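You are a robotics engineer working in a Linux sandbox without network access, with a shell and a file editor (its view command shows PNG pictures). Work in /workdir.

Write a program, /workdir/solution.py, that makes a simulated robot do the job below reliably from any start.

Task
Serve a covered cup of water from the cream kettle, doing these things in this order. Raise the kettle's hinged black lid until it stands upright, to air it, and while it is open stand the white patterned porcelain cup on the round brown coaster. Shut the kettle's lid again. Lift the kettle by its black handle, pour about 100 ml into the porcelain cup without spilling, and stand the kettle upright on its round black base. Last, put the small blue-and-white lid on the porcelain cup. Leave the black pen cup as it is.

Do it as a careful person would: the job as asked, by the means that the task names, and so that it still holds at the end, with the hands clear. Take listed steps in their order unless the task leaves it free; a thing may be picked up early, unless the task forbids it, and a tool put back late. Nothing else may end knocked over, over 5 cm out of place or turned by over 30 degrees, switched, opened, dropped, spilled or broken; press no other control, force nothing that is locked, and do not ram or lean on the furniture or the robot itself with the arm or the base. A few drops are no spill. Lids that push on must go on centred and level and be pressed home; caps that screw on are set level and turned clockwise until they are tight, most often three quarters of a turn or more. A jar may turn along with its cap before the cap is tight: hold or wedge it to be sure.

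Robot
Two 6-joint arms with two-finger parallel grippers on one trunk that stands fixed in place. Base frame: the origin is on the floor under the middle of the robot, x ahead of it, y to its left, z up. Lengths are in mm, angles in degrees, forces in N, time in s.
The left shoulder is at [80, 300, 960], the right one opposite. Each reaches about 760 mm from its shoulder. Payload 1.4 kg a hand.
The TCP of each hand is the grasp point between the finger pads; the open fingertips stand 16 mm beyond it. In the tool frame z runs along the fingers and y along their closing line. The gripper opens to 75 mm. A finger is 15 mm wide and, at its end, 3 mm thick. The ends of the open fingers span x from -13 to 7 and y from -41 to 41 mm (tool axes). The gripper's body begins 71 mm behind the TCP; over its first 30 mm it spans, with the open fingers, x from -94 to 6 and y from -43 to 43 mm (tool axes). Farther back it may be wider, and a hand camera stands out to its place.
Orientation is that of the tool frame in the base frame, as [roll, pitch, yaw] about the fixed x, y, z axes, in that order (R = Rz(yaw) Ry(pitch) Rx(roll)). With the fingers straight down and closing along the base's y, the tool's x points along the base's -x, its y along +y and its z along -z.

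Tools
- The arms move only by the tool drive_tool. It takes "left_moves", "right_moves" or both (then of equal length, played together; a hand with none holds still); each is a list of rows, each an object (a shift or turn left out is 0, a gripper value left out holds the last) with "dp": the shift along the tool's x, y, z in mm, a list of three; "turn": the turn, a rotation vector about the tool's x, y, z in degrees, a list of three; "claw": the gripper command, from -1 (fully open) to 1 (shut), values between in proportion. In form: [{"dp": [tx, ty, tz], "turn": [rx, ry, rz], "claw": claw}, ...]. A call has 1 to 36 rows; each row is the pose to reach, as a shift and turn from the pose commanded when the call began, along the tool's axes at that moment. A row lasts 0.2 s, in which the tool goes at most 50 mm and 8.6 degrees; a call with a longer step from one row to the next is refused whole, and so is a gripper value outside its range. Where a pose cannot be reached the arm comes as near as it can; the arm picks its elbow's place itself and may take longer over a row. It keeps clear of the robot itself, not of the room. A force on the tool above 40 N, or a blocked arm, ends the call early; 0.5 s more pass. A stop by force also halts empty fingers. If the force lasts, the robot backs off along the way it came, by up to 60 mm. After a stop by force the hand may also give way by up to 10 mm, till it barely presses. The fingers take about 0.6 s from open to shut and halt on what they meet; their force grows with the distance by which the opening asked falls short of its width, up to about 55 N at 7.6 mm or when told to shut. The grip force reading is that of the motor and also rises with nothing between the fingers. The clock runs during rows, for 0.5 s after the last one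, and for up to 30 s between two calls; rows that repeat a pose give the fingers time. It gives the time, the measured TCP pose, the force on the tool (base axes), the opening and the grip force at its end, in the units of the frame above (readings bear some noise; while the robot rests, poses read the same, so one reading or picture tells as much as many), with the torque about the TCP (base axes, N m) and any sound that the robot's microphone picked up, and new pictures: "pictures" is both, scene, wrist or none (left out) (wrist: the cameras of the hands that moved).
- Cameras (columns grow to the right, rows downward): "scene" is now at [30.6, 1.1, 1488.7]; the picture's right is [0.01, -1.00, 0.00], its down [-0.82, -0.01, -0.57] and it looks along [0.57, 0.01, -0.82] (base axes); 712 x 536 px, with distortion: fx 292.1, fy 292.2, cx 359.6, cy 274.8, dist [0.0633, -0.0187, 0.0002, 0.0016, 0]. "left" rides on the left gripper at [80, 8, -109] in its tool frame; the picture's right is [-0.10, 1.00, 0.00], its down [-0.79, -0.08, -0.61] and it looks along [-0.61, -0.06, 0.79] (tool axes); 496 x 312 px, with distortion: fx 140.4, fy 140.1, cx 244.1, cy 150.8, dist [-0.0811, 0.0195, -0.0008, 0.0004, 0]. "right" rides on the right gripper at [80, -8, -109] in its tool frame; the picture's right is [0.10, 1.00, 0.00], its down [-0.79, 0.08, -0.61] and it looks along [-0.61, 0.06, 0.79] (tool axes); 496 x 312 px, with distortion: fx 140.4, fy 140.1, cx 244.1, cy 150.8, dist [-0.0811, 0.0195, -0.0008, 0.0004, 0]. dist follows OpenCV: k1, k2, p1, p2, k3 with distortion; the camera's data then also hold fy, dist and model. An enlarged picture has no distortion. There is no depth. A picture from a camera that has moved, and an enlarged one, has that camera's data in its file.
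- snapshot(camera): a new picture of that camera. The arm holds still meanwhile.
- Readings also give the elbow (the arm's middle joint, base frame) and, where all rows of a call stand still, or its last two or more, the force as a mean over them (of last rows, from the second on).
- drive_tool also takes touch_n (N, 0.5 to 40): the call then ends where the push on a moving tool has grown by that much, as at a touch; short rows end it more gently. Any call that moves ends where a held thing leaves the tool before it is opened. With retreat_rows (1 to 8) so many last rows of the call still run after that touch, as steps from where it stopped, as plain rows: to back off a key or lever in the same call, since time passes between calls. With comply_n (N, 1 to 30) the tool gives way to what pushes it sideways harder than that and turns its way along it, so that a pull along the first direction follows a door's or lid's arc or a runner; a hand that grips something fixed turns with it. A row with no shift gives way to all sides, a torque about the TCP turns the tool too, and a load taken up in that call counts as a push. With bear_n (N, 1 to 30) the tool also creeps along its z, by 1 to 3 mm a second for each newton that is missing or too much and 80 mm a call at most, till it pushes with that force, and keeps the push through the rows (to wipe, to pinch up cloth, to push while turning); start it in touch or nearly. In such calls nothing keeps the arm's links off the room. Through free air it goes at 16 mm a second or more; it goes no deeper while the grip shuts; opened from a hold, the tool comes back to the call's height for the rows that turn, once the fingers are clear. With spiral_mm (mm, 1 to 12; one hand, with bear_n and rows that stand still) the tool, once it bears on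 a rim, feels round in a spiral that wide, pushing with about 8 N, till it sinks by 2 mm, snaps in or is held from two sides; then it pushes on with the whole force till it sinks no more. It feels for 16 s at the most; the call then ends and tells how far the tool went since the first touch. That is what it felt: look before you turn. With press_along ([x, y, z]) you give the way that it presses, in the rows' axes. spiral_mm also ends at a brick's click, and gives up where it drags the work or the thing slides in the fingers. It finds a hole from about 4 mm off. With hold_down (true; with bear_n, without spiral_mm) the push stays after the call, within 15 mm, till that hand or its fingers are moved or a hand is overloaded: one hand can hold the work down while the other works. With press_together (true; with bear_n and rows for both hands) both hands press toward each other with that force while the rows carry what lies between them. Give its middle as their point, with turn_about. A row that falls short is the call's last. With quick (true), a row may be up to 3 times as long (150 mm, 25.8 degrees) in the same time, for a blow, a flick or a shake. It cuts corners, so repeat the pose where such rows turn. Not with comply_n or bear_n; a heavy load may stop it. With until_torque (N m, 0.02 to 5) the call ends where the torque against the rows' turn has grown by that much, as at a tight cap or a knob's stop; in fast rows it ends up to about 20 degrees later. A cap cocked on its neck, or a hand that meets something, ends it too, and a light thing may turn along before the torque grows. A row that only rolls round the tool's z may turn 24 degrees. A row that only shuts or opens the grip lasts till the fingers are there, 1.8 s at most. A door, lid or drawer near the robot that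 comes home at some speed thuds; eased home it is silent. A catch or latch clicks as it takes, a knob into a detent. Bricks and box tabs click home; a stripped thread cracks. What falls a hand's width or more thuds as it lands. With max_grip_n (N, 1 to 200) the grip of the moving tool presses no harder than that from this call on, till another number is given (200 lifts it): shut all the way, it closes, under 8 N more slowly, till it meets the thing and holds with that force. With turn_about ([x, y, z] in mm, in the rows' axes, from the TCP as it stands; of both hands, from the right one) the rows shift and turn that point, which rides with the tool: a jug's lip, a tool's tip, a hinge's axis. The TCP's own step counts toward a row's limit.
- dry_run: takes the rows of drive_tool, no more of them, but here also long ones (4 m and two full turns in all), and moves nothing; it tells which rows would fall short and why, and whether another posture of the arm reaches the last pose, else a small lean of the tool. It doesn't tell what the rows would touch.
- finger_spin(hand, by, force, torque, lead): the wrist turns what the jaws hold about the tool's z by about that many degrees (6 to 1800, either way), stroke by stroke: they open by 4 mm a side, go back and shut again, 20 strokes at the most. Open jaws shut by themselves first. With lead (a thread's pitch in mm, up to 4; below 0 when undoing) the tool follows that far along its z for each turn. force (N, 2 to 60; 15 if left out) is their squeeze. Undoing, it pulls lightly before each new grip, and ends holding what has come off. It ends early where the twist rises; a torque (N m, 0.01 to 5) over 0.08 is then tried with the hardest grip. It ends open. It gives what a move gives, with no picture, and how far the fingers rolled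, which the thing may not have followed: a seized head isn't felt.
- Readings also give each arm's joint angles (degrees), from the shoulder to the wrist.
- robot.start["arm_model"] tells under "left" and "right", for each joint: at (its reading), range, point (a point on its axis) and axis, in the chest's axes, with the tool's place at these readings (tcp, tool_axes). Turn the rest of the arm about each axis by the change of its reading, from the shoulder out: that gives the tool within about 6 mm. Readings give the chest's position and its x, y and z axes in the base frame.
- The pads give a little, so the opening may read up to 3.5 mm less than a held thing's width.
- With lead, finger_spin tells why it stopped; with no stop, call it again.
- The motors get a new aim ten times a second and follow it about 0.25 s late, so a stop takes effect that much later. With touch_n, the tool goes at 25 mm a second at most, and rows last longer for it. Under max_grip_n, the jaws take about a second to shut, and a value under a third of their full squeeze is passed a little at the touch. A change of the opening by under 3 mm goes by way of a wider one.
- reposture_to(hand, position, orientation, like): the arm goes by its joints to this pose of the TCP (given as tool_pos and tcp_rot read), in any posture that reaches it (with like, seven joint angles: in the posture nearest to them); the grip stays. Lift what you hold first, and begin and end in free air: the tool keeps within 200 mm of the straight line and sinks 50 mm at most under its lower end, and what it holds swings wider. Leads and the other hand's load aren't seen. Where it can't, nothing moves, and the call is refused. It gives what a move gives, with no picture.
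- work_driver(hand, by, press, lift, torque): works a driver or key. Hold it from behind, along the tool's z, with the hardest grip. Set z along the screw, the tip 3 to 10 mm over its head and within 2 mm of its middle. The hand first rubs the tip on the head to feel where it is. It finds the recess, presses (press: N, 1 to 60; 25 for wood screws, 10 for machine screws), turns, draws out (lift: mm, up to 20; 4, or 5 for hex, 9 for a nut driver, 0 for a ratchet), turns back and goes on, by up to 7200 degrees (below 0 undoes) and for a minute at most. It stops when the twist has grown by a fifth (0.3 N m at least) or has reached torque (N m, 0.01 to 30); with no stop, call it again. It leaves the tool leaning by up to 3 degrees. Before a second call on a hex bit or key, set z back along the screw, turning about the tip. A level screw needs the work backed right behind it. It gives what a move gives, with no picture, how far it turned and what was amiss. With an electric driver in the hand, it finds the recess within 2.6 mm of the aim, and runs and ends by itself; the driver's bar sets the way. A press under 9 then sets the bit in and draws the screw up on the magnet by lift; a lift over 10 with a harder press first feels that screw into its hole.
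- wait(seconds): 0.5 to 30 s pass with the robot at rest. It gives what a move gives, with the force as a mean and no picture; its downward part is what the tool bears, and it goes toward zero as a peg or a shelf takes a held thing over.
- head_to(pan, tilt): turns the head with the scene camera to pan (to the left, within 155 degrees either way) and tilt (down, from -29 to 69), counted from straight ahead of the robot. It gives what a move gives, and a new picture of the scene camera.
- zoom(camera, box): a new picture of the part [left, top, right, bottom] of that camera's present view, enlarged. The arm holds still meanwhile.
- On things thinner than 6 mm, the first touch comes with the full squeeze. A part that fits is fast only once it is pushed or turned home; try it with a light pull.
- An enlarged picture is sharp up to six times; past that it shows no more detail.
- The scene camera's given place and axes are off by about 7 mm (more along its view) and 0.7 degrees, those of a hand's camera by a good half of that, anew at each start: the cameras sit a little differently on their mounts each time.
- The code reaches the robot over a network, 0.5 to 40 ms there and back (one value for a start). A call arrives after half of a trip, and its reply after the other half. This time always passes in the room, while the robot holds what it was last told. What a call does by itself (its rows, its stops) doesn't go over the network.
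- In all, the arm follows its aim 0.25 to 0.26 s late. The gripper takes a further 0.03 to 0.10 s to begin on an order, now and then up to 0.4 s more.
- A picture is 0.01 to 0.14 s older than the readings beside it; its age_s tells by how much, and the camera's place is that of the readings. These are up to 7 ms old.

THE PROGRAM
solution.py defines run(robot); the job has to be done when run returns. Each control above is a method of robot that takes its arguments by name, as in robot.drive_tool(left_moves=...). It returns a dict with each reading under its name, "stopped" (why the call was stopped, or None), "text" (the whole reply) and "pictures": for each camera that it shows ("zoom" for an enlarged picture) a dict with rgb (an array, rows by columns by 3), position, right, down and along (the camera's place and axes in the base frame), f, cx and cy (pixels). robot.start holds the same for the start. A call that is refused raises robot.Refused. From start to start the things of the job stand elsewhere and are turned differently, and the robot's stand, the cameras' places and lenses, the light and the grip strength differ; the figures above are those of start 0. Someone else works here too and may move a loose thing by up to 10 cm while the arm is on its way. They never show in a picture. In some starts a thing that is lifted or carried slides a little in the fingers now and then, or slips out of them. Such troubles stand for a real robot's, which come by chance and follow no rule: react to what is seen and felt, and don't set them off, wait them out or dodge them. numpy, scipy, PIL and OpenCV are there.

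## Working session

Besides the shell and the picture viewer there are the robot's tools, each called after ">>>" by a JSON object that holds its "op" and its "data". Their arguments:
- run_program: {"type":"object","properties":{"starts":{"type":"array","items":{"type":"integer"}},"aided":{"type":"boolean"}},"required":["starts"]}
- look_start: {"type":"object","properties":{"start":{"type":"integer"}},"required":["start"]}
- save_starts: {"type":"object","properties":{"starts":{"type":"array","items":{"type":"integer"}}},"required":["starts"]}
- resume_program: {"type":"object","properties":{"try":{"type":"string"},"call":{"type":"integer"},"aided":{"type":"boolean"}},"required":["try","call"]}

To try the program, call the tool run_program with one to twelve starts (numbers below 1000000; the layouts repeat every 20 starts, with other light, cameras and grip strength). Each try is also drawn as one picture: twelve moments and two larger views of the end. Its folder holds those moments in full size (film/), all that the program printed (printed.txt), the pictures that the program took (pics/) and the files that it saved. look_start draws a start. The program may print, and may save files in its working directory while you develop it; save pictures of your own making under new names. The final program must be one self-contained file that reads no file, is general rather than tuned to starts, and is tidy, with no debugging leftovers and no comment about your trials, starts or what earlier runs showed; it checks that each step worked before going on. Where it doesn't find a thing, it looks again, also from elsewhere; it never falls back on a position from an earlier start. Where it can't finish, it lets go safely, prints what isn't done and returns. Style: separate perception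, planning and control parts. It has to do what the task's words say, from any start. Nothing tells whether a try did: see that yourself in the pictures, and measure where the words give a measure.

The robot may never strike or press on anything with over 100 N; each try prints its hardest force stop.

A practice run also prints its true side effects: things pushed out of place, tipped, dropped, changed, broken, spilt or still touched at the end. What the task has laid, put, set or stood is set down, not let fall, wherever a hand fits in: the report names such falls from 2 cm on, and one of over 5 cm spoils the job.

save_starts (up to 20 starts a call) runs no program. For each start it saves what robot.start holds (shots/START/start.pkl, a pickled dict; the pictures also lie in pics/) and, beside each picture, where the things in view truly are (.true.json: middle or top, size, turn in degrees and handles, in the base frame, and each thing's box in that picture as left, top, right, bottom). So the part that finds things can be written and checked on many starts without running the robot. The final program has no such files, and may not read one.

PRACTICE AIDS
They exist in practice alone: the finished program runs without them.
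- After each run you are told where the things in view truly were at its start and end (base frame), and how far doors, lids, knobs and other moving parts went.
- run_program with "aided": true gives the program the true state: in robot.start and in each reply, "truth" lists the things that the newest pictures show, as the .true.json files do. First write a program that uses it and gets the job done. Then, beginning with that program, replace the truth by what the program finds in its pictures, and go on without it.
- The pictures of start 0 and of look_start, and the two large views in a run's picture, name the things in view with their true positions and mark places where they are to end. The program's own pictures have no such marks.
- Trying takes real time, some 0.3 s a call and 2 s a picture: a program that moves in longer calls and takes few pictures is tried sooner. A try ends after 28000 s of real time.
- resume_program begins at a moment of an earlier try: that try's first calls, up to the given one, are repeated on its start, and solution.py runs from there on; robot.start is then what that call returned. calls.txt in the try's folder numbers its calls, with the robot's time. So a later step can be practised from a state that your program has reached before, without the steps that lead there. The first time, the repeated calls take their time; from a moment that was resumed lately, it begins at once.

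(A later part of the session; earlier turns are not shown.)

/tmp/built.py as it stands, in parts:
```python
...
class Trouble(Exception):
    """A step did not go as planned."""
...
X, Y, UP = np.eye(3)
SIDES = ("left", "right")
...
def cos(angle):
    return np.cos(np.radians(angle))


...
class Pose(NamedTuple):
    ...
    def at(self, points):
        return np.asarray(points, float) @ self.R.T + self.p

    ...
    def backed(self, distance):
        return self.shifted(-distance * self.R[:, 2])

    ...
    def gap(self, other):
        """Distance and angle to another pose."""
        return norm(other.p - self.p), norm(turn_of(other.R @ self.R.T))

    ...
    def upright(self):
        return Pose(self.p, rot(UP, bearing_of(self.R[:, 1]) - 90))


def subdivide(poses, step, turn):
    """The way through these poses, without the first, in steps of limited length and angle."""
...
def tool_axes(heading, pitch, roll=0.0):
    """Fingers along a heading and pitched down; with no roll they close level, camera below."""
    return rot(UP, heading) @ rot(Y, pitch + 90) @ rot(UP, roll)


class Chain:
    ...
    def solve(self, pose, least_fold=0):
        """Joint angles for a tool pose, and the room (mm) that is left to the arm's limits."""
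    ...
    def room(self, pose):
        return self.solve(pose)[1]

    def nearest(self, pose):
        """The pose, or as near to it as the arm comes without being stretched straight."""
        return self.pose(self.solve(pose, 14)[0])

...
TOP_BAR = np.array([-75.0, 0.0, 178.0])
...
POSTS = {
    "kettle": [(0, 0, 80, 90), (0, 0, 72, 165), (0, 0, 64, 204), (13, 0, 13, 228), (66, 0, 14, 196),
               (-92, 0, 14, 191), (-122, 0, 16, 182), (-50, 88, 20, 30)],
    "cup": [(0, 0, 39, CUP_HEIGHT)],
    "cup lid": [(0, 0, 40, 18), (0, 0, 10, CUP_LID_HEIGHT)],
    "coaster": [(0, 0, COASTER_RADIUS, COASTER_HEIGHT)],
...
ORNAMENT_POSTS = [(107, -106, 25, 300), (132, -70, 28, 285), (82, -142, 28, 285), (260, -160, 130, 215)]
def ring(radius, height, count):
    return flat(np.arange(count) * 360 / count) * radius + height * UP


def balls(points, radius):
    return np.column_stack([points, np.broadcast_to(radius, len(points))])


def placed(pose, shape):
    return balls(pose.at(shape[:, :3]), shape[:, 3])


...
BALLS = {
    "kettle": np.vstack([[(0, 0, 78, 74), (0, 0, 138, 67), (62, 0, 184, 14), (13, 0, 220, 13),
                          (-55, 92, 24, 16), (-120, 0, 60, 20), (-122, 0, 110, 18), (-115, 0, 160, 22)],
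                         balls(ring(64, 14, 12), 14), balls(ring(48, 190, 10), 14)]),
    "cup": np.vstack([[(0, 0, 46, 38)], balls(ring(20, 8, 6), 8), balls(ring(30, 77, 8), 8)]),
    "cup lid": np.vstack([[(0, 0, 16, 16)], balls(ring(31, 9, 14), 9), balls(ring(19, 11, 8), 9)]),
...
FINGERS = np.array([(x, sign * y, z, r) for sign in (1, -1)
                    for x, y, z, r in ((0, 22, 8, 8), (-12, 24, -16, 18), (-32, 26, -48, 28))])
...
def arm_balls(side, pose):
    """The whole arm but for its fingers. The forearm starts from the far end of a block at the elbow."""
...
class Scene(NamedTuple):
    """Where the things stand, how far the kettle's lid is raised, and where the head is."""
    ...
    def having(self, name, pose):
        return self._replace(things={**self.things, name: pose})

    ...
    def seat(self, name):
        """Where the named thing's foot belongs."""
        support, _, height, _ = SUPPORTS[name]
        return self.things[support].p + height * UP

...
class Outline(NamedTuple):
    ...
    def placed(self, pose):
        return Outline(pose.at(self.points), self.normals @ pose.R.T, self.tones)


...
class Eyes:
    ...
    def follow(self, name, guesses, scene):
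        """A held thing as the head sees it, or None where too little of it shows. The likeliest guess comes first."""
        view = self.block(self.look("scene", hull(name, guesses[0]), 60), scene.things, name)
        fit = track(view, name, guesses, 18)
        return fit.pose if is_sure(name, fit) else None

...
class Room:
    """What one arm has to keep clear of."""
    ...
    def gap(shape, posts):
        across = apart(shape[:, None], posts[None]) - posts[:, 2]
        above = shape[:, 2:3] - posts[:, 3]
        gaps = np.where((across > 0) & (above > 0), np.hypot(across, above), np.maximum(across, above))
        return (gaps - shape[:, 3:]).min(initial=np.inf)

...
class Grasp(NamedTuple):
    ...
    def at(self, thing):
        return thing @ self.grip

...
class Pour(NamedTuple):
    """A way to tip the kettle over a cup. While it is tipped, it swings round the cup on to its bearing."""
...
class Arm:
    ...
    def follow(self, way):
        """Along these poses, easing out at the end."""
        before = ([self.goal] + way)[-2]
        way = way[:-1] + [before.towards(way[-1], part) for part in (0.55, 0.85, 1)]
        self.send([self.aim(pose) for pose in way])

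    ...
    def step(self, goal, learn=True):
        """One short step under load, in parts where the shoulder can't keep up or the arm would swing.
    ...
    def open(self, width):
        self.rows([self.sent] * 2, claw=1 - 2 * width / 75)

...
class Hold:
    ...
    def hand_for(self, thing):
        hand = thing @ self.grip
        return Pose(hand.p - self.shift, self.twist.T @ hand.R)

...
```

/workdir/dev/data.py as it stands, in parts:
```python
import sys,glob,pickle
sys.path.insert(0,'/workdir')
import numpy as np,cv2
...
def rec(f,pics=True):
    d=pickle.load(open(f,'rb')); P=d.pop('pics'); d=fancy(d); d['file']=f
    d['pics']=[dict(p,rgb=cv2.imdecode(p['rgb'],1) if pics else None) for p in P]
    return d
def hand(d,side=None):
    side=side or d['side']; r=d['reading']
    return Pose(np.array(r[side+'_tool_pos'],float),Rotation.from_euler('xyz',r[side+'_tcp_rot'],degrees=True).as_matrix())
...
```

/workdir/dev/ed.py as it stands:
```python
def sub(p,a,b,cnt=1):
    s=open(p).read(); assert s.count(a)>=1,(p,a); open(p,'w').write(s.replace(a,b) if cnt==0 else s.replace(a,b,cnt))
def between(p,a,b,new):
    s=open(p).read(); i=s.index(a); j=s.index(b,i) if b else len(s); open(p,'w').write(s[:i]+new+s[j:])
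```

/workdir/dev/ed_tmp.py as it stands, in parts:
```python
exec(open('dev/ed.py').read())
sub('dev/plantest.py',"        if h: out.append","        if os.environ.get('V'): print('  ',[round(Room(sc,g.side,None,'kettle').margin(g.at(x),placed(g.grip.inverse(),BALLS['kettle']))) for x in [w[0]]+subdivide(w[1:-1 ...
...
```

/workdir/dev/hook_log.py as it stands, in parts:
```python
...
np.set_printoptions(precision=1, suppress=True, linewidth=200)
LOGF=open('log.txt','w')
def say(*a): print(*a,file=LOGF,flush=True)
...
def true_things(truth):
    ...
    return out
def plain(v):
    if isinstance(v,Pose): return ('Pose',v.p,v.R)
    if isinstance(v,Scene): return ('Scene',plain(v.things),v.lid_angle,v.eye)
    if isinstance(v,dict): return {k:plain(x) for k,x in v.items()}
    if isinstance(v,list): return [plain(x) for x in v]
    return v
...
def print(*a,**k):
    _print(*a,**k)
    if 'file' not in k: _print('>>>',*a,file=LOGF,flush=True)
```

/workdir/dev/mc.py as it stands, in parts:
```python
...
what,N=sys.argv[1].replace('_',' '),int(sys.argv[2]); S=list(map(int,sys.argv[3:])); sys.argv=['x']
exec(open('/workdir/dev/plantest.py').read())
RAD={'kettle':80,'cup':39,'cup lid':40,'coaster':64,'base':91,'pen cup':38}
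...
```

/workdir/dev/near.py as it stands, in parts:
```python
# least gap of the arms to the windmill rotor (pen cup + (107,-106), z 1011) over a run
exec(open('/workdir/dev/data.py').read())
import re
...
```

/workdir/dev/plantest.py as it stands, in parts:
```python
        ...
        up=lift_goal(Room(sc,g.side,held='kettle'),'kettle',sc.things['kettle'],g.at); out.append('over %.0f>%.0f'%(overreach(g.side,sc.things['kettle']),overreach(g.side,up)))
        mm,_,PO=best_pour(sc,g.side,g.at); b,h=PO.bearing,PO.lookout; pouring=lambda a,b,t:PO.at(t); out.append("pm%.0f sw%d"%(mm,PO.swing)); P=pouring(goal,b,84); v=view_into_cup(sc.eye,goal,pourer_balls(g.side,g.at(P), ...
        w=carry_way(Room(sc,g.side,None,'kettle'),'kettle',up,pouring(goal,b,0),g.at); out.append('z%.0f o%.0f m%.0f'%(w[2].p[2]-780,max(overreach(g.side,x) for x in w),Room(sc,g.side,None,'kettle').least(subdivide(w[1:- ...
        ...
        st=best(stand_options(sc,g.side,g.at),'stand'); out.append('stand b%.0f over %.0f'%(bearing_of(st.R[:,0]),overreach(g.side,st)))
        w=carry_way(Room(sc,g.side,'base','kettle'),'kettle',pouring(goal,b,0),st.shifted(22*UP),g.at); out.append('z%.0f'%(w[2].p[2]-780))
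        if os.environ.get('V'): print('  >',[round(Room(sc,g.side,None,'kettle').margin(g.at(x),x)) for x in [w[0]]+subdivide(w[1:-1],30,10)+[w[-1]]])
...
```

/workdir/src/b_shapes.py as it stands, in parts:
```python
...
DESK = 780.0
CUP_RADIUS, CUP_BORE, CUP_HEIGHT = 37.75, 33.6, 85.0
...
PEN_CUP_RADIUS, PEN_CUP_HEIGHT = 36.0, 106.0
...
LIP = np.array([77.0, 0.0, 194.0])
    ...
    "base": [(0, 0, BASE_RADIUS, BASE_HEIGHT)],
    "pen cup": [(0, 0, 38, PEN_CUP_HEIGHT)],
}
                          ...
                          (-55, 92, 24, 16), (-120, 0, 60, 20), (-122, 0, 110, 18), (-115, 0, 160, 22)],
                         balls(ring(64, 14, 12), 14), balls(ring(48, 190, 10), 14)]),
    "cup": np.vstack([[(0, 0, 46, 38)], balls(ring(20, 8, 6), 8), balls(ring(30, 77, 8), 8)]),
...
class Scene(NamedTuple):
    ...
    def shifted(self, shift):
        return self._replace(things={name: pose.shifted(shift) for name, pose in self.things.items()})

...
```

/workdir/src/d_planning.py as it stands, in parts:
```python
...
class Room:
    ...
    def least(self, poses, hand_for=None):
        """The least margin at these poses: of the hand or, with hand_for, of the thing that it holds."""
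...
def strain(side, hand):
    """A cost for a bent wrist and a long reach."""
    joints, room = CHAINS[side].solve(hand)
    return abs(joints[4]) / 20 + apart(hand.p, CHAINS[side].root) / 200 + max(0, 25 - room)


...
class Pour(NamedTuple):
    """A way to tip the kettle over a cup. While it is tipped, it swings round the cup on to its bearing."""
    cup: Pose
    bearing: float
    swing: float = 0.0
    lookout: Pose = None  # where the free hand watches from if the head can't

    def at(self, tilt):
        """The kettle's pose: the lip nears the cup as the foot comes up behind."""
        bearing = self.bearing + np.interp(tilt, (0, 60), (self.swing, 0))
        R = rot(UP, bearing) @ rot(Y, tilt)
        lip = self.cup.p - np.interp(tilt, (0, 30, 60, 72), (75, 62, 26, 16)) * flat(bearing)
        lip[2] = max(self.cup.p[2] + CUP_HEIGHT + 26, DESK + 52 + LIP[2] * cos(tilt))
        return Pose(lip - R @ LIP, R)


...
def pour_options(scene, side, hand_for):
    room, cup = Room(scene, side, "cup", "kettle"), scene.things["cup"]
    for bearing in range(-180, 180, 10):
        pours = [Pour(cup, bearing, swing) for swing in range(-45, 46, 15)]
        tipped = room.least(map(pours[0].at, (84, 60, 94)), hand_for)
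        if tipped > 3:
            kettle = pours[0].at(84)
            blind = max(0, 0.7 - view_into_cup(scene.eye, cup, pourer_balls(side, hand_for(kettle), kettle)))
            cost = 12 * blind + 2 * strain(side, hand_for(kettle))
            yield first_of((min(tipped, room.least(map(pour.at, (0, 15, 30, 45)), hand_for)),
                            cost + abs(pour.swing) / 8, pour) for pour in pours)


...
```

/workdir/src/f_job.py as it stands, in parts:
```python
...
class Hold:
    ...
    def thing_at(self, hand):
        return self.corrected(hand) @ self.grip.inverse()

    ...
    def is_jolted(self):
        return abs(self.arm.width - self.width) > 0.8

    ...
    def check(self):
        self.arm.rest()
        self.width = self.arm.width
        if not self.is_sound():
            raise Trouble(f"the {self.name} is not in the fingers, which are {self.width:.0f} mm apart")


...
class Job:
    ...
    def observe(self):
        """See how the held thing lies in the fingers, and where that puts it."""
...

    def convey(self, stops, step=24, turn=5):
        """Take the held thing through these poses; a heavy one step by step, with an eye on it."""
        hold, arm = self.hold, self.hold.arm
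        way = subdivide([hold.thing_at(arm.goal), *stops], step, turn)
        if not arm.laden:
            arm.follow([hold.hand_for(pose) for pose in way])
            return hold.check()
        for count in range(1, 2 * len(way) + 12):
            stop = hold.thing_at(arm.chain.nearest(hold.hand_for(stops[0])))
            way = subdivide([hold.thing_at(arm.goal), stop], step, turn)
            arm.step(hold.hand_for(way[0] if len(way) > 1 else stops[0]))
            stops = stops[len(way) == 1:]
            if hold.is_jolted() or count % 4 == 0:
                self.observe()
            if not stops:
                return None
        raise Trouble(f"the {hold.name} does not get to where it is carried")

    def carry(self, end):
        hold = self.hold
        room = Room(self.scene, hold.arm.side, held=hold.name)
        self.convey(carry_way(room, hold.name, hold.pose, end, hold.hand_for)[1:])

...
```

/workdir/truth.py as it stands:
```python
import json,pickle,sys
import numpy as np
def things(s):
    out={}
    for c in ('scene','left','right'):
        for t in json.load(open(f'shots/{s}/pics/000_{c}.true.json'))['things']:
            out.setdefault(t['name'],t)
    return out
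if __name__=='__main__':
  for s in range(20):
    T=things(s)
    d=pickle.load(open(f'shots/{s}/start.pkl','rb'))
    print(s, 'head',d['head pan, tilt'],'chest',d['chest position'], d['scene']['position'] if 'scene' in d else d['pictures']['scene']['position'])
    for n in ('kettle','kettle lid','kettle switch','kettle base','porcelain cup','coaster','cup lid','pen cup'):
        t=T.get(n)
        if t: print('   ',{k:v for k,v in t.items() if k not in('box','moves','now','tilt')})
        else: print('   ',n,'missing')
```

```bash
cd /workdir; cat > dev/pourtab.py <<'E'
# margin of each way to pour, with what limits it
exec(open('/workdir/dev/data.py').read())
import os; os.chdir('/workdir')
from truth import things
exec(open('/workdir/dev/hook_log.py').read().split("def plain")[0].replace("LOGF=open('log.txt','w')",""))
def why(room,hand,load,names):
    q,reach=room.chain.solve(hand); reach=min(reach,8*(q[3]-room.chain.LOW[3]-room.wrist_sag))
    if reach<0: return reach-100,'reach'
    body=arm_balls(room.side,hand); body=body[body[:,0]>170]; tips=np.vstack([placed(hand,FINGERS),placed(load,BALLS['kettle'])])
    o=[(3+reach/1.5,'reach')]
    for p,n in zip(room.posts,names):
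        o.append((room.gap(body,p[None]),'A'+n))
        if n!='cup': o.append((room.gap(tips,p[None]),'K'+n))
    return min(o)
for s in map(int,sys.argv[2:]):
    T=true_things(things(s).values()); T.setdefault('base',Pose(np.array([724,-219,780.]))); th={n:T[n] for n in ('kettle','cup','cup lid','coaster','base','pen cup') if n in T}; th['kettle']=th['kettle'].upright()
    sc=Scene(th,0,np.array([35,0,1495.])); goal=Pose(sc.seat("cup")); sc=sc.having('cup',goal); side=sys.argv[1]
    names=['trunk','other']+sum(([n[:3] if n!='cup lid' else 'lid']*len(POSTS[n])+(['orn%d'%i for i in range(len(ORNAMENT_POSTS))] if n=='pen cup' else []) for n in th if n!='kettle'),[])
    g=Grasp(side,Pose(TOP_BAR,tool_axes(-88,0,90)).backed(2/3-1.5),-85*UP,'kettle'); room=Room(sc,side,'cup','kettle')
    print('layout',s,'coaster',goal.p,'pen',th['pen cup'].p)
    for b in range(0,180,10):
        row=[]
        for sw in (-30,-15,0,15,30):
            P=Pour(goal,b,sw); m=min(why(room,g.at(P.at(t)),P.at(t),names)+(t,) for t in (0,15,30,45,60,84,94)); row.append(m)
        if max(row)[0]>-15: print('%4d'%b,' '.join('%4.0f %-6s@%-2d'%m for m in row))
E
python dev/pourtab.py right 1 10 5 15; cat > /tmp/pc2.py <<'E'
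exec(open('/workdir/dev/data.py').read())
for k in (75,76,77,78,96,97):
    d=rec(glob.glob('/workdir/runs/049_start90/d%03d*'%k)[0],False); T=d['truth']; p=T['pen cup'].p
    post=np.array([[p[0],p[1],38,886]])
    rim=balls(T['kettle'].at(ring(78,0,72)),0)
    print(k,'model gap %.0f'%Room.gap(placed(T['kettle'],BALLS['kettle']),post),'rim gap %.0f'%Room.gap(rim,post-[0,0,2,0]))
E
python /tmp/pc2.py; grep "confirm pen" runs/049_start90/log.txt | cut -c1-120
```

```text
layout 1 coaster [ 556. -150.  788.] pen [ 565. -435.  780.]
  50 -181 reach @15 -114 reach @0  -108 reach @0  -115 reach @0     2 Kpen  @0 
  60 -161 reach @0  -108 reach @0  -114 reach @0  -103 reach @0   -14 Kpen  @0 
  70 -110 reach @0  -111 reach @0  -111 reach @0   -14 Kpen  @0   -18 Kpen  @15
  80 -108 reach @0  -115 reach @0    -7 Kpen  @15  -18 Kpen  @15   -9 Kpen  @15
  90 -114 reach @0  -103 reach @0   -17 Kpen  @15  -11 Kpen  @15  -13 Kpen  @15
 100 -111 reach @0   -15 Kpen  @15  -13 Kpen  @0   -13 Kpen  @15   -8 Aorn0 @0 
 110  -13 Kpen  @15  -14 Kpen  @0   -13 Kpen  @15   -5 Kpen  @15 -114 reach @0 
 120  -14 Kpen  @0   -13 Kpen  @15   -9 Kpen  @15  -32 Aorn1 @0  -159 reach @0 
 130  -13 Kpen  @0   -12 Kpen  @15   -8 Aorn0 @0  -137 reach @0  -199 reach @0 
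 140  -13 Kpen  @15    7 Aorn0 @15 -114 reach @0  -179 reach @0  -234 reach @0 
 150    8 Kpen  @0  -111 reach @30 -159 reach @0  -217 reach @0  -412 reach @0 
layout 10 coaster [ 549. -111.  788.] pen [ 565. -385.  780.]
  50 -188 reach @30 -162 reach @0  -110 reach @0  -115 reach @0     4 Kpen  @15
  80 -110 reach @0  -115 reach @0   -12 Kpen  @15  -18 Kpen  @15  -20 Kpen  @15
  90 -113 reach @0  -109 reach @0   -18 Kpen  @15  -20 Kpen  @15  -13 Kpen  @15
 100 -114 reach @0   -20 Kpen  @15  -20 Kpen  @15  -13 Kpen  @15  -11 Kpen  @15
 110  -20 Kpen  @15  -20 Kpen  @15  -13 Kpen  @15  -13 Kpen  @15  -49 Aorn1 @0 
 120  -19 Kpen  @15  -13 Kpen  @15  -13 Kpen  @15  -28 Aorn1 @0  -145 reach @0 
 130  -14 Kpen  @0   -13 Kpen  @15  -10 Aorn0 @0  -122 reach @0  -187 reach @0 
 140  -13 Kpen  @15    4 Kpen  @0   -49 Aorn1 @0  -167 reach @0  -225 reach @0 
 150   -5 Kpen  @0   -33 Aorn1 @15 -145 reach @0  -207 reach @0  -405 reach @0 
layout 5 coaster [550. -80. 788.] pen [ 565. -385.  780.]
  60 -180 reach @15 -115 reach @0  -114 reach @0  -109 reach @0   -14 Kpen  @0 
  70 -163 reach @0  -114 reach @0  -114 reach @0    -5 Kpen  @0    -7 Kpen  @0 
  80 -114 reach @0  -115 reach @0  -100 reach @0   -14 Kpen  @0     9 Kpen  @15
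  90 -114 reach @0  -109 reach @0   -14 Kpen  @0     8 Kpen  @15   -5 Kpen  @15
 100 -114 reach @0    -5 Kpen  @0    -7 Kpen  @0    -4 Kpen  @15    6 Aorn1 @0 
 110 -100 reach @0   -14 Kpen  @0    -2 Kpen  @15    7 Kpen  @15  -19 Aorn1 @0 
 120  -14 Kpen  @0     1 Kpen  @15    3 Kpen  @15  -16 Aorn1 @0  -143 reach @0 
 130   -7 Kpen  @0     0 Kpen  @15    6 Aorn1 @0  -119 reach @0  -186 reach @0 
 140   -2 Kpen  @15   22 Aorn1 @15  -19 Aorn1 @0  -165 reach @0  -226 reach @0 
 150   26 Kpen  @0   -16 Aorn1 @0  -143 reach @0  -207 reach @0  -260 reach @0 
layout 15 coaster [ 443. -247.  788.] pen [ 515. -535.  780.]
  50 -172 reach @15 -122 reach @0  -116 reach @0     6 reach @0  -110 reach @0 
  60 -140 reach @0  -115 reach @0  -106 reach @0  -115 reach @0    14 reach @0 
  70 -127 reach @0  -113 reach @0  -110 reach @0     4 reach @0   -14 Kpen  @0 
  80 -116 reach @0     6 reach @0  -110 reach @0    -5 Kpen  @0   -14 Kpen  @0 
  90 -106 reach @0  -115 reach @0     0 Kpen  @30  -14 Kpen  @0    -0 Kpen  @15
 100 -110 reach @0     0 Kpen  @30  -14 Kpen  @0    -0 Kpen  @15  -11 Kpen  @15
 110 -110 reach @0    -5 Kpen  @0   -14 Kpen  @0    -9 Kpen  @15    0 Kpen  @15
 120   -0 Kpen  @15  -14 Kpen  @0    -7 Kpen  @15   -4 Kpen  @15   -6 Aorn1 @0 
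 130  -14 Kpen  @0    -4 Kpen  @15   -7 Kpen  @15  -10 Aorn1 @0  -265 reach @0 
 140  -14 Kpen  @0    -9 Kpen  @15    4 Aorn1 @0     4 reach @0  -286 reach @0 
 150  -11 Kpen  @15   12 reach @60   -6 Aorn1 @0  -273 reach @0  -309 reach @0 
 160    3 reach @60  -10 Aorn1 @0  -265 reach @0  -298 reach @0  -326 reach @0 
75 model gap 56 rim gap 55
76 model gap 22 rim gap 21
77 model gap 2 rim gap 0
78 model gap 9 rim gap 10
96 model gap 5 rim gap 3
97 model gap 11 rim gap 8
d009 12.4 confirm pen cup scene 0.67/1.00 at [ 560.8 -389.   772.6] err [-4.2 -4.  -7.4] 0.1s 
d019 60.0 confirm pen cup scene 0.67/1.00 at [ 562.8 -390.4  774.2] err [-2.2 -5.4 -5.8] 0.1s 
d027 73.4 confirm pen cup scene 0.72/1.00 at [ 563.5 -390.8  773.2] err [-1.5 -5.8 -6.8] 0.1s 
d049 118.1 confirm pen cup scene 0.67/1.00 at [ 563.7 -391.1  772.9] err [-1.3 -6.1 -7.1] 0.1s 
d059 156.1 confirm pen cup scene 0.68/1.00 at [ 563.8 -391.2  772.8] err [-1.2 -6.2 -7.2] 0.1s 
d115 363.8 confirm pen cup scene 0.68/1.00 at [ 566.  -392.6  772.8] err [-1.  -5.6 -7.2] 0.1s 
d137 408.4 confirm pen cup scene 0.68/1.00 at [ 565.9 -392.6  772.9] err [-1.1 -5.6 -7.1] 0.1s 
```

```bash
cd /workdir; python - <<'E'
exec(open('dev/ed.py').read())
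sub('src/d_planning.py','''    """A way to tip the kettle over a cup. While it is tipped, it swings round the cup on to its bearing."""
    cup: Pose
    bearing: float
    swing: float = 0.0
''','''    """A way to tip the kettle over a cup. Meanwhile it swings round the cup on to its bearing and loses its rise."""
    cup: Pose
    bearing: float
    swing: float = 0.0
    rise: float = 0.0
''')
sub('src/d_planning.py','''        lip[2] = max(self.cup.p[2] + CUP_HEIGHT + 26, DESK + 52 + LIP[2] * cos(tilt))
''','''        rise = np.interp(tilt, (30, 72), (self.rise, 0))
        lip[2] = max(self.cup.p[2] + CUP_HEIGHT + 26, DESK + 52 + LIP[2] * cos(tilt)) + rise
''')
sub('src/b_shapes.py','"pen cup": [(0, 0, 38, PEN_CUP_HEIGHT)]','"pen cup": [(0, 0, 39, PEN_CUP_HEIGHT + 7)]')
sub('dev/pourtab.py','P=Pour(goal,b,sw)','P=Pour(goal,b,sw,float(os.environ.get("R",0)))')
E
grep -n "PEN_CUP" src/*.py; R=85 python dev/pourtab.py right 1 10 5 15 0 | grep -v "^ *[0-9]* *-1.. reach.*-1.. reach.*-1.. reach.*-1.. reach.*-1.. reach"
```

```text
src/b_shapes.py:11:PEN_CUP_RADIUS, PEN_CUP_HEIGHT = 36.0, 106.0
src/b_shapes.py:32:    "pen cup": [(0, 0, 39, PEN_CUP_HEIGHT + 7)],
src/c1_outlines.py:78:    "pen cup": (DARK, 6, [(0, 6), (33, 6), (PEN_CUP_RADIUS, PEN_CUP_HEIGHT), (0, PEN_CUP_HEIGHT)]),
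layout 1 coaster [ 556. -150.  788.] pen [ 565. -435.  780.]
  40 -235 reach @30 -218 reach @15    7 reach @94    7 reach @94    7 reach @94
  50 -219 reach @15 -101 reach @0    22 reach @94   22 reach @94   22 reach @94
  60 -199 reach @0    29 reach @0    33 reach @0    37 reach @94   35 Kpen  @0 
  70   18 reach @0    27 Kpen  @60   27 Kpen  @60   27 Kpen  @60   27 Kpen  @60
  80   23 Kpen  @60   23 Kpen  @60   23 Kpen  @60   23 Kpen  @60   23 Kpen  @60
  90   33 Kpen  @60   33 Kpen  @60   33 Kpen  @60   33 Kpen  @60   26 Aorn1 @0 
 100   27 Kpen  @60   27 Kpen  @60   27 Kpen  @60   27 Kpen  @60   -4 Aorn0 @0 
 110   23 Kpen  @60   23 Kpen  @60   23 Kpen  @60   15 Aorn0 @0  -129 reach @0 
 120   35 Kpen  @0    35 Korn1 @30   26 Aorn1 @0  -106 reach @0  -172 reach @0 
 130   37 Korn1 @30   35 reach @30   -4 Aorn0 @0  -151 reach @0  -211 reach @0 
 140   28 reach @30    6 reach @30 -135 reach @15 -192 reach @0  -246 reach @0 
layout 10 coaster [ 549. -111.  788.] pen [ 565. -385.  780.]
  40 -240 reach @30 -231 reach @30    3 reach @94    3 reach @94    3 reach @94
  50 -225 reach @30 -199 reach @0    16 reach @94   16 reach @94   16 reach @94
  60 -202 reach @0    21 reach @0    31 reach @94   31 reach @94   29 Kpen  @0 
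  70    5 reach @0    20 Kpen  @60   20 Kpen  @60   20 Kpen  @60   20 Kpen  @60
  80   12 Kpen  @60   12 Kpen  @60   12 Kpen  @60   12 Kpen  @60   12 Kpen  @60
  90   25 Kpen  @60   25 Kpen  @60   25 Kpen  @60   25 Kpen  @60   25 Kpen  @60
 100   20 Kpen  @60   20 Kpen  @60   20 Kpen  @60   20 Kpen  @60   -6 Aorn0 @0 
 110   12 Kpen  @60   12 Kpen  @60   12 Kpen  @60   11 Aorn1 @0  -114 reach @0 
 120   27 Kpen  @60   27 Korn1 @30   25 Aorn1 @0   -15 Aorn0 @0  -159 reach @0 
 130   28 Korn1 @30   33 Kpen  @0    -6 Aorn0 @0  -137 reach @0  -200 reach @0 
 140   35 Kpen  @0    11 Aorn1 @0  -120 reach @15 -180 reach @0  -237 reach @0 
 150    8 reach @30 -125 reach @30 -164 reach @15 -219 reach @0  -415 reach @0 
layout 5 coaster [550. -80. 788.] pen [ 565. -385.  780.]
  50 -233 reach @30 -213 reach @15   12 reach @94   12 reach @94   12 reach @94
  60 -217 reach @15   12 reach @0    27 reach @94   27 reach @94   27 reach @94
  70 -200 reach @0    33 reach @0    39 reach @0    40 reach @0    40 reach @0 
  80   28 reach @0    35 reach @0    39 Kpen  @60   39 Kpen  @60   39 Kpen  @60
  90   33 reach @0    40 reach @0    40 reach @0    40 reach @0    40 reach @0 
 100   39 reach @0    40 reach @0    40 reach @0    40 reach @0    14 Aorn0 @0 
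 110   38 Kpen  @60   38 Kpen  @60   38 Kpen  @60   31 Aorn0 @0  -110 reach @0 
 120   40 reach @0    40 reach @0    40 reach @0     0 Aorn1 @0  -156 reach @0 
 130   40 reach @0    40 reach @0    14 Aorn0 @0  -134 reach @0  -199 reach @0 
 140   40 reach @30   18 reach @30 -117 reach @15 -178 reach @0  -238 reach @0 
 150   10 reach @30 -122 reach @30 -162 reach @15 -219 reach @0  -272 reach @0 
layout 15 coaster [ 443. -247.  788.] pen [ 515. -535.  780.]
  40 -232 reach @30 -223 reach @15   11 reach @94   11 reach @94   11 reach @94
  50 -223 reach @15   13 reach @0    18 reach @0    25 reach @0    26 reach @94
  60 -203 reach @0    17 reach @0    21 reach @0    32 reach @60   32 reach @60
  70   11 reach @0    19 reach @0    30 reach @0    34 reach @60   34 reach @60
  80   18 reach @0    25 reach @0    34 reach @84   34 reach @84   34 reach @84
  90   21 reach @0    33 Kpen  @60   33 Kpen  @60   33 Kpen  @60   31 reach @0 
 100   30 reach @0    37 reach @94   37 reach @94   35 reach @0    23 reach @0 
 110   39 reach @94   39 reach @94   39 reach @0    27 reach @0    14 Aorn1 @0 
 120   33 Kpen  @60   33 Kpen  @60   31 reach @0    19 reach @0     6 Aorn1 @0 
 130   33 reach @60   31 reach @30   23 reach @0     3 Aorn1 @0  -279 reach @0 
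 140   22 reach @60   22 reach @60   14 Aorn1 @0  -111 reach @0  -297 reach @0 
 150   12 reach @60   12 reach @60 -103 reach @15 -284 reach @0  -319 reach @0 
 160    3 reach @60 -107 reach @30 -279 reach @0  -309 reach @0  -337 reach @0 
layout 0 coaster [529. -86. 788.] pen [ 615. -435.  780.]
  50 -232 reach @30 -214 reach @15   10 reach @94   10 reach @94   10 reach @94
  60 -216 reach @15    9 reach @0    25 reach @94   25 reach @94   25 reach @94
  70 -198 reach @0    28 reach @0    34 reach @0    40 reach @0    40 reach @0 
  80   26 reach @0    31 reach @0    40 reach @0    40 reach @0    40 reach @0 
  90   29 reach @0    38 reach @0    40 reach @0    40 reach @0    40 reach @0 
 100   34 reach @0    40 reach @0    40 reach @0    40 reach @0    40 reach @0 
 110   40 reach @0    40 reach @0    40 reach @0    40 reach @0     9 reach @0 
 120   40 reach @0    40 reach @0    40 reach @0    25 reach @0  -137 reach @0 
 130   40 reach @0    40 reach @0    36 reach @15 -114 reach @0  -179 reach @0 
 140   40 reach @0    30 reach @30    4 reach @15 -158 reach @0  -217 reach @0 
 150   22 reach @30 -103 reach @30 -142 reach @15 -199 reach @0  -251 reach @0 
```

```bash
cd /workdir; python - <<'E'
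exec(open('dev/ed.py').read())
sub('src/b_shapes.py','balls(ring(64, 14, 12), 14)','balls(ring(69, 9, 24), 12)')
sub('src/d_planning.py','''    for bearing in range(-180, 180, 10):
        pours = [Pour(cup, bearing, swing) for swing in range(-45, 46, 15)]
        tipped = room.least(map(pours[0].at, (84, 60, 94)), hand_for)
''','''    for bearing, rise in product(range(-180, 180, 10), (0, 85)):
        pours = [Pour(cup, bearing, swing, rise) for swing in range(-45, 46, 15)]
        tipped = room.least(map(pours[0].at, (84, 60, 72, 94)), hand_for)
''')
sub('src/d_planning.py','cost = 12 * blind + 2 * strain(side, hand_for(kettle))','cost = 12 * blind + 2 * strain(side, hand_for(kettle)) + rise / 20')
sub('dev/plantest.py','"pm%.0f sw%d"%(mm,PO.swing)','"pm%.0f sw%d r%d"%(mm,PO.swing,PO.rise)')
sub('dev/plantest.py',"""st.shifted(22*UP),g.at); out.append('z%.0f'%(w[2].p[2]-780))""","""st.shifted(28*UP),g.at); out.append('z%.0f m%.0f'%(w[2].p[2]-780,Room(sc,g.side,None,'kettle').least(subdivide(w[1:-1],20,10),g.at)))""")
E
./build.sh log; cd /tmp; (python /workdir/dev/plantest.py 0 1 2 3 4 5 6 7 8 9 > /tmp/p1a.txt &  python /workdir/dev/plantest.py 10 11 12 13 14 15 16 17 18 19 > /tmp/p1b.txt; wait); cat p1a.txt p1b.txt > p2.txt; sed 's/knob.*| handle/handle/; s/| lid.*z115//' p2.txt
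```

```text
0 handle r h2 p-0 R56 | over 78>23 | pm30 sw0 r0 | b130 v1.0 | z125 o23 m29 | stand b70 over 94 | z52 m27  3s
1 handle r h12 p-0 R56 | over 35>0 | pm30 sw0 r85 | b90 v1.0 | z137 o0 m30 | stand b90 over 46 | z137 m38  4s
2 handle r h12 p-0 R56 | over 78>0 | pm40 sw0 r85 | b100 v1.0 | z137 o0 m40 | stand b70 over 94 | z137 m30  3s
3 handle l h2 p-0 R52 | over 0>0 | pm17 sw30 r0 | b30 v0.0 | z52 o0 m17 | watch [ 52.9 -81.6 321.6] | stand b40 over 94 | z75 m22  11s
4 handle l h2 p-0 R56 | over 0>0 | pm26 sw15 r0 | b10 v0.0 | z75 o0 m17 | watch [ 11.8 -92.4 321.6] | stand b40 over 86 | z125 m28  8s
5 handle r h12 p-0 R56 | over 62>0 | pm33 sw0 r85 | b110 v1.0 | z137 o0 m40 | stand b90 over 61 | z137 m36  5s
6 handle l h2 p-0 R56 | over 0>0 | pm20 sw15 r0 | b20 v0.0 | z125 o0 m29 | watch [  -3.7 -103.7  292.9] | stand b40 over 99 | z125 m23  8s
7 handle l h2 p-0 R56 | over 0>0 | pm22 sw0 r85 | b20 v0.0 | z137 o0 m25 | watch [  8.8 -98.  324.7] | stand b40 over 99 | z137 m21  10s
8 handle l h12 p-0 R38 | over 0>0 | pm18 sw0 r85 | b10 v0.0 | z137 o0 m19 | watch [   3.6 -101.2  324.7] | stand b50 over 102 | z137 m20  9s
9 handle r h2 p-0 R56 | over 78>0 | pm40 sw0 r85 | b110 v1.0 | z137 o0 m40 | stand b70 over 94 | z137 m25  4s
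10 handle r h12 p-0 R56 | over 62>0 | pm22 sw0 r85 | b90 v1.0 | z137 o0 m25 | stand b90 over 61 | z137 m30  5s
11 handle r h2 p-0 R56 | over 78>47 | pm40 sw0 r85 | b110 v1.0 | z137 o47 m40 | stand b70 over 94 | z137 m25  3s
12 handle l h-1 p-0 R40 | over 0>0 | pm29 sw0 r0 | b-150 v1.0 | z52 o0 m32 | HANDOVER r h-1 p-0 R53 | stand b-80 over 0 | z46 m21  5s
13 handle r h2 p-0 R56 | over 78>0 | pm39 sw0 r85 | b110 v1.0 | z137 o0 m40 | stand b70 over 94 | z137 m25  4s
14 handle r h2 p-0 R56 | over 78>0 | pm35 sw0 r85 | b100 v1.0 | z137 o0 m40 | stand b70 over 94 | z137 m25  4s
15 handle r h2 p-0 R41 | over 0>0 | pm37 sw0 r85 | b100 v1.0 | z137 o0 m39 | stand b60 over 103 | z137 m19  3s
16 handle r h2 p-0 R56 | over 78>0 | pm40 sw0 r85 | b100 v1.0 | z137 o0 m40 | stand b70 over 94 | z137 m25  4s
17 handle l h2 p-0 R56 | over 0>0 | pm19 sw0 r0 | b30 v0.0 | z125 o0 m25 | watch [ 40.4 -84.6 321.6] | stand b50 over 67 | z125 m29  9s
18 handle r h2 p-0 R56 | over 78>23 | pm33 sw0 r85 | b120 v1.0 | z137 o23 m40 | stand b70 over 94 | z137 m25  4s
19 handle r h12 p-0 R56 | over 62>0 | pm33 sw0 r85 | b110 v1.0 | z137 o0 m40 | stand b90 over 61 | z137 m36  5s
```

```bash
cd /workdir; cat dev/mc.py | head -50; cd /tmp; (timeout 520 python /workdir/dev/mc.py none 4 0 1 3 7 10 12 15 > mca.txt & timeout 520 python /workdir/dev/mc.py none 4 2 4 5 6 8 17 > mcb.txt; wait); cat mca.txt mcb.txt | cut -c1-220
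```

```text
# usage: mc.py what n layouts...  : planning chain with a moved thing and hand errors
import sys,time
what,N=sys.argv[1].replace('_',' '),int(sys.argv[2]); S=list(map(int,sys.argv[3:])); sys.argv=['x']
exec(open('/workdir/dev/plantest.py').read())
RAD={'kettle':80,'cup':39,'cup lid':40,'coaster':64,'base':91,'pen cup':38}
def errs(rng,g):
    sh=rng.normal(0,8,3)+(0,0,-5); tw=matrix(rng.normal(0,2.2,3))
    def f(thing): h=g.at(thing); return Pose(h.p-sh,tw.T@h.R)
    return f
for s in S:
  res=Counter(); notes=[]
  for k in range(N):
    rng=np.random.default_rng(1000*s+k)
    T=true_things(things(s).values()); T.setdefault('base',Pose(np.array([724,-219,780.]))); th={n:T[n] for n in RAD if n in T}; th['kettle']=th['kettle'].upright()
    mv=np.zeros(3)
    while what in th:
        mv=flat(rng.uniform(0,360))*rng.uniform(40,100); p=th[what].p+mv
        if all(apart(p,q.p)>RAD[what]+RAD[n]+15 for n,q in th.items() if n!=what) and (what=='kettle' or apart(p,th['kettle'].at([-122,0,0]))>RAD[what]+25): th[what]=th[what].shifted(mv); break
    sc=Scene(th,0,np.array([35,0,1495.])).shifted(rng.normal(0,6,3)*(1,1,0)); st='knob'
    try:
        best(knob_grasps(sc),"knob"); sc=sc._replace(lid_angle=82); st='cup'
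        g=best(cup_grasps(sc),"grasp"); goal=Pose(sc.seat("cup"),g.turn); f=errs(rng,g)
        carry_way(Room(sc,g.side,held='cup'),'cup',Pose(sc.things['cup'].p+20*UP),goal.shifted(28*UP),f)
        sc=sc.having('cup',goal); st='knob2'; best(knob_grasps(sc),"knob"); sc=sc._replace(lid_angle=0); st='kettle'
        g=best(handle_grasps(sc,True),"grasp"); f=errs(rng,g); room=Room(sc,g.side,held='kettle')
        up=lift_goal(room,'kettle',sc.things['kettle'],f); PO=best([best_pour(sc,g.side,f)],'pour')
        carry_way(room,'kettle',up,PO.at(0),f); st='stand'; frm=PO.at(0)
        if first_of(stand_options(sc,g.side,f)) is NO_WAY:
            res['handover']+=1; g=best(handle_grasps(sc,False),'grasp'); f=errs(rng,g); frm=up; room=Room(sc,g.side,held='kettle')
        K=best(stand_options(sc,g.side,f),'stand'); carry_way(room,'kettle',frm,K.shifted(28*UP),f)
        sc=sc.having('kettle',K); st='lid'; g=best(cup_lid_grasps(sc),"grasp"); f=errs(rng,g)
        carry_way(Room(sc,g.side,held='cup lid'),'cup lid',Pose(sc.things['cup lid'].p+20*UP),Pose(sc.seat("cup lid")+28*UP,g.turn),f)
        res['ok']+=1
    except Trouble as e: res[st+':'+str(e)[19:]]+=1; notes.append('%d:%s'%(k,np.round(mv[:2]).astype(int)))
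  print(what,s,dict(res),*notes,flush=True)
none 0 {'ok': 4}
none 1 {'ok': 4}
none 3 {'ok': 4}
none 7 {'ok': 4}
none 10 {'ok': 4}
none 12 {'handover': 4, 'ok': 4}
none 15 {'ok': 4}
none 2 {'ok': 4}
none 4 {'ok': 4}
none 5 {'ok': 4}
none 6 {'ok': 4}
none 8 {'ok': 4}
none 17 {'ok': 4}
```

>>> {"op": "run_program", "data": {"starts": [110,108], "aided": true}}

```text
start 110: the program ran to its end; ended at 350 s after 410 calls; force stops 0; side effects: none; picture: runs/050_start110/film.png
truly, at the start (base frame, mm): kettle lid middle [661.0, 117.0, 979.0], turned to -0.0 degrees (shut 0.0, open 82.0); porcelain cup middle [716.0, -235.0, 823.0], turned 155.0 degrees; coaster middle [549.0, -111.0, 784.0], turned 80.0 degrees; kettle middle [660.0, 89.0, 878.0], turned -90.0 degrees; kettle base top [750.0, -60.0, 797.0], turned 90.0 degrees; cup lid middle [536.0, -250.0, 796.0], turned -2.0 degrees; pen cup middle [565.0, -385.0, 836.0], turned -90.0 degrees; notebook middle [565.0, -435.0, 783.0], turned -90.0 degrees; receipt pad middle [498.0, 563.0, 798.0], turned -98.0 degrees; envelope middle [500.0, 561.0, 794.0], turned -105.0 degrees; envelope middle [501.0, 559.0, 790.0], turned -110.0 degrees; kettle switch middle [563.0, 65.0, 802.0], turned to -0.0 degrees (shut 0.0, open 14.0); brass windmill middle [685.0, -500.0, 921.0], turned -125.0 degrees; windmill rotor middle [672.0, -491.0, 1011.0], turned to 0.0 degrees (shut 0.0, open 360.0); paper stack middle [634.0, 565.0, 784.0], turned -93.0 degrees; tissue roll middle [655.0, 612.0, 839.0], turned -90.0 degrees
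truly, at the end (base frame, mm): kettle lid middle [749.0, -63.0, 995.0], turned to -0.0 degrees (shut 0.0, open 82.0); porcelain cup middle [554.0, -108.0, 830.0], turned 169.0 degrees; coaster middle [549.0, -111.0, 784.0], turned 80.0 degrees; kettle middle [758.0, -90.0, 894.0], turned -71.0 degrees; kettle base top [750.0, -60.0, 797.0], turned 90.0 degrees; cup lid middle [555.0, -107.0, 889.0], turned 12.0 degrees; pen cup middle [565.0, -385.0, 836.0], turned -90.0 degrees; receipt pad middle [498.0, 563.0, 798.0], turned -98.0 degrees; envelope middle [500.0, 561.0, 794.0], turned -105.0 degrees; envelope middle [501.0, 559.0, 790.0], turned -110.0 degrees; notebook middle [565.0, -435.0, 783.0], turned -90.0 degrees; windmill rotor middle [672.0, -491.0, 1011.0], turned to 0.0 degrees (shut 0.0, open 360.0)
truly, parts that move: kettle lid turns from 0 (shut) to 82 (open) degrees: -0 at the start, -0 to 82 on the way, -0 at the end; kettle switch turns from 0 (shut) to 14 (open) degrees: -0 at the start, -0 to -0 on the way, 0 at the end; windmill rotor turns from 0 (shut) to 360 (open) degrees: 0 at the start, 0 to 0 on the way, 0 at the end; remote cooler key slides from 0 (shut) to 3 (open) mm: -0 at the start, -0 to -0 on the way, -0 at the end; remote warmer key slides from 0 (shut) to 3 (open) mm: -0 at the start, -0 to -0 on the way, -0 at the end; remote power key slides from 0 (shut) to 3 (open) mm: -0 at the start, -0 to -0 on the way, -0 at the end; right top desk drawer slides from 0 (shut) to 360 (open) mm: 0 at the start, 0 to 0 on the way, 0 at the end
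Done: the covered cup holds about 99 ml.

start 108: the program ran to its end; ended at 433 s after 479 calls; force stops 0; side effects: none; picture: runs/050_start108/film.png
truly, at the start (base frame, mm): kettle lid middle [611.0, 367.0, 979.0], turned to -0.0 degrees (shut 0.0, open 82.0); porcelain cup middle [600.0, 15.0, 823.0], turned -70.0 degrees; coaster middle [500.0, 170.0, 784.0], turned -90.0 degrees; kettle middle [610.0, 339.0, 878.0], turned -90.0 degrees; kettle base top [826.0, 207.0, 797.0], turned -53.0 degrees; cup lid middle [486.0, 16.0, 796.0], turned -120.0 degrees; notebook middle [515.0, -185.0, 783.0], turned -90.0 degrees; pen cup middle [515.0, -135.0, 836.0], turned -90.0 degrees; brass windmill middle [635.0, -250.0, 921.0], turned -125.0 degrees; windmill rotor middle [622.0, -241.0, 1011.0], turned to 0.0 degrees (shut 0.0, open 360.0); receipt pad middle [448.0, 813.0, 798.0], turned -98.0 degrees; envelope middle [450.0, 811.0, 794.0], turned -105.0 degrees; envelope middle [451.0, 809.0, 790.0], turned -110.0 degrees; guardian lion middle [735.0, -354.0, 907.0], turned 2.0 degrees; right shallow desk drawer middle [635.0, -145.0, 661.0], slid to 0.0 (shut 0.0, open 360.0); sample album middle [775.0, -300.0, 807.0], turned -93.0 degrees
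truly, at the end (base frame, mm): kettle lid middle [818.0, 205.0, 995.0], turned to -0.0 degrees (shut 0.0, open 82.0); porcelain cup middle [505.0, 169.0, 830.0], turned -56.0 degrees; coaster middle [500.0, 170.0, 784.0], turned -90.0 degrees; kettle middle [800.0, 184.0, 894.0], turned -130.0 degrees; cup lid middle [506.0, 170.0, 889.0], turned -86.0 degrees; windmill rotor middle [622.0, -241.0, 1011.0], turned to 0.0 degrees (shut 0.0, open 360.0); notebook middle [515.0, -185.0, 783.0], turned -90.0 degrees; pen cup middle [515.0, -135.0, 836.0], turned -90.0 degrees
truly, parts that move: kettle lid turns from 0 (shut) to 82 (open) degrees: -0 at the start, -0 to 82 on the way, -0 at the end; windmill rotor turns from 0 (shut) to 360 (open) degrees: 0 at the start, 0 to 0 on the way, 0 at the end; right shallow desk drawer slides from 0 (shut) to 360 (open) mm: 0 at the start, 0 to 0 on the way, 0 at the end; kettle switch turns from 0 (shut) to 14 (open) degrees: -0 at the start, -0 to -0 on the way, 0 at the end; right top desk drawer slides from 0 (shut) to 360 (open) mm: 0 at the start, 0 to 0 on the way, 0 at the end; wide desk drawer slides from 0 (shut) to 320 (open) mm: 0 at the start, 0 to 0 on the way, 0 at the end; remote cooler key slides from 0 (shut) to 3 (open) mm: -0 at the start, -0 to -0 on the way, -0 at the end; remote warmer key slides from 0 (shut) to 3 (open) mm: -0 at the start, -0 to -0 on the way, -0 at the end
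While trying to put the lid on the cup: the cup lid has been moved.
Done: the covered cup holds about 100 ml.
```

```bash
cd /workdir; python - <<'E'
exec(open('dev/ed.py').read())
between('src/f_job.py','    def convey(self','    def carry(self','''    def convey(self, stops, step=24, turn=5):
        """Take the held thing through these poses; a heavy one step by step, with an eye on it."""
        hold, arm, count = self.hold, self.hold.arm, 0
        whole = subdivide([hold.thing_at(arm.goal), *stops], step, turn)
        if arm.laden:
            while stops:
                stop = hold.thing_at(arm.chain.nearest(hold.hand_for(stops[0])))
                way, count = subdivide([hold.thing_at(arm.goal), stop], step, turn), count + 1
                if count > 2 * len(whole) + 12:
                    raise Trouble(f"the {hold.name} does not get to where it is carried")
                arm.step(hold.hand_for(way[0] if len(way) > 1 else stops[0]))
                stops = stops[len(way) == 1:]
                if hold.is_jolted() or count % 4 == 0:
                    self.observe()
        else:
            arm.follow([hold.hand_for(pose) for pose in whole])
            hold.check()

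''')
E
cat > dev/gaps.py <<'E'
# least true gap of the held kettle to the other things, and of the arms to the ornaments
exec(open('/workdir/dev/data.py').read())
for run in sorted(glob.glob('/workdir/runs/%s'%sys.argv[1])):
    out={}
    for f in sorted(glob.glob(run+'/d*.pkl')):
        d=rec(f,False); T=d['truth']
        if 'kettle' not in T: continue
        k=placed(T['kettle'],BALLS['kettle']); arms=np.vstack([np.vstack([arm_balls(s,hand(d,s)),placed(hand(d,s),FINGERS)]) for s in SIDES])
        def posts(n,L): return np.array([(T[n].p[0]+x,T[n].p[1]+y,r,T[n].p[2]+h) for x,y,r,h in L])
        g={}
        if d['kind']=='follow' and d['args'][0]=='kettle':
            for n in ('cup','cup lid','pen cup'):
                if n in T: g['K-'+n]=Room.gap(k,posts(n,POSTS[n]))
        if 'pen cup' in T:
            g['A-orn']=Room.gap(arms,posts('pen cup',ORNAMENT_POSTS)); g['A-pen']=Room.gap(arms,posts('pen cup',POSTS['pen cup'])); g['K-orn']=Room.gap(k,posts('pen cup',ORNAMENT_POSTS))
        for n,v in g.items(): out[n]=min(out.get(n,(999,0)),(round(v),d['reading']['t']))
    print(run[-12:],out)
E
python dev/gaps.py '050_*'; cat dev/water.sh; bash dev/water.sh 050
```

```text
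050_start108 {'A-orn': (51, 1.8), 'A-pen': (17, 406.8), 'K-orn': (255, 320.1), 'K-cup': (36, 327.5), 'K-cup lid': (103, 312.8), 'K-pen cup': (144, 312.8)}
050_start110 {'A-orn': (88, 64.2), 'A-pen': (33, 64.2), 'K-orn': (64, 209.9), 'K-cup': (33, 175.9), 'K-cup lid': (46, 221.1), 'K-pen cup': (23, 238.1)}
for r in runs/$1_*; do echo -n "${r:9} "; grep ' water ' $r/log.txt | awk '{if($8>0||p>0)printf "%s/%.0f ", $7,$8; p=$8; c=$4}END{print c}'; done
start108 83.8/57 84.5/76 69.9/100 right
start110 82.3/18 83.4/49 84.3/67 84.6/89 67.6/99 scene
```

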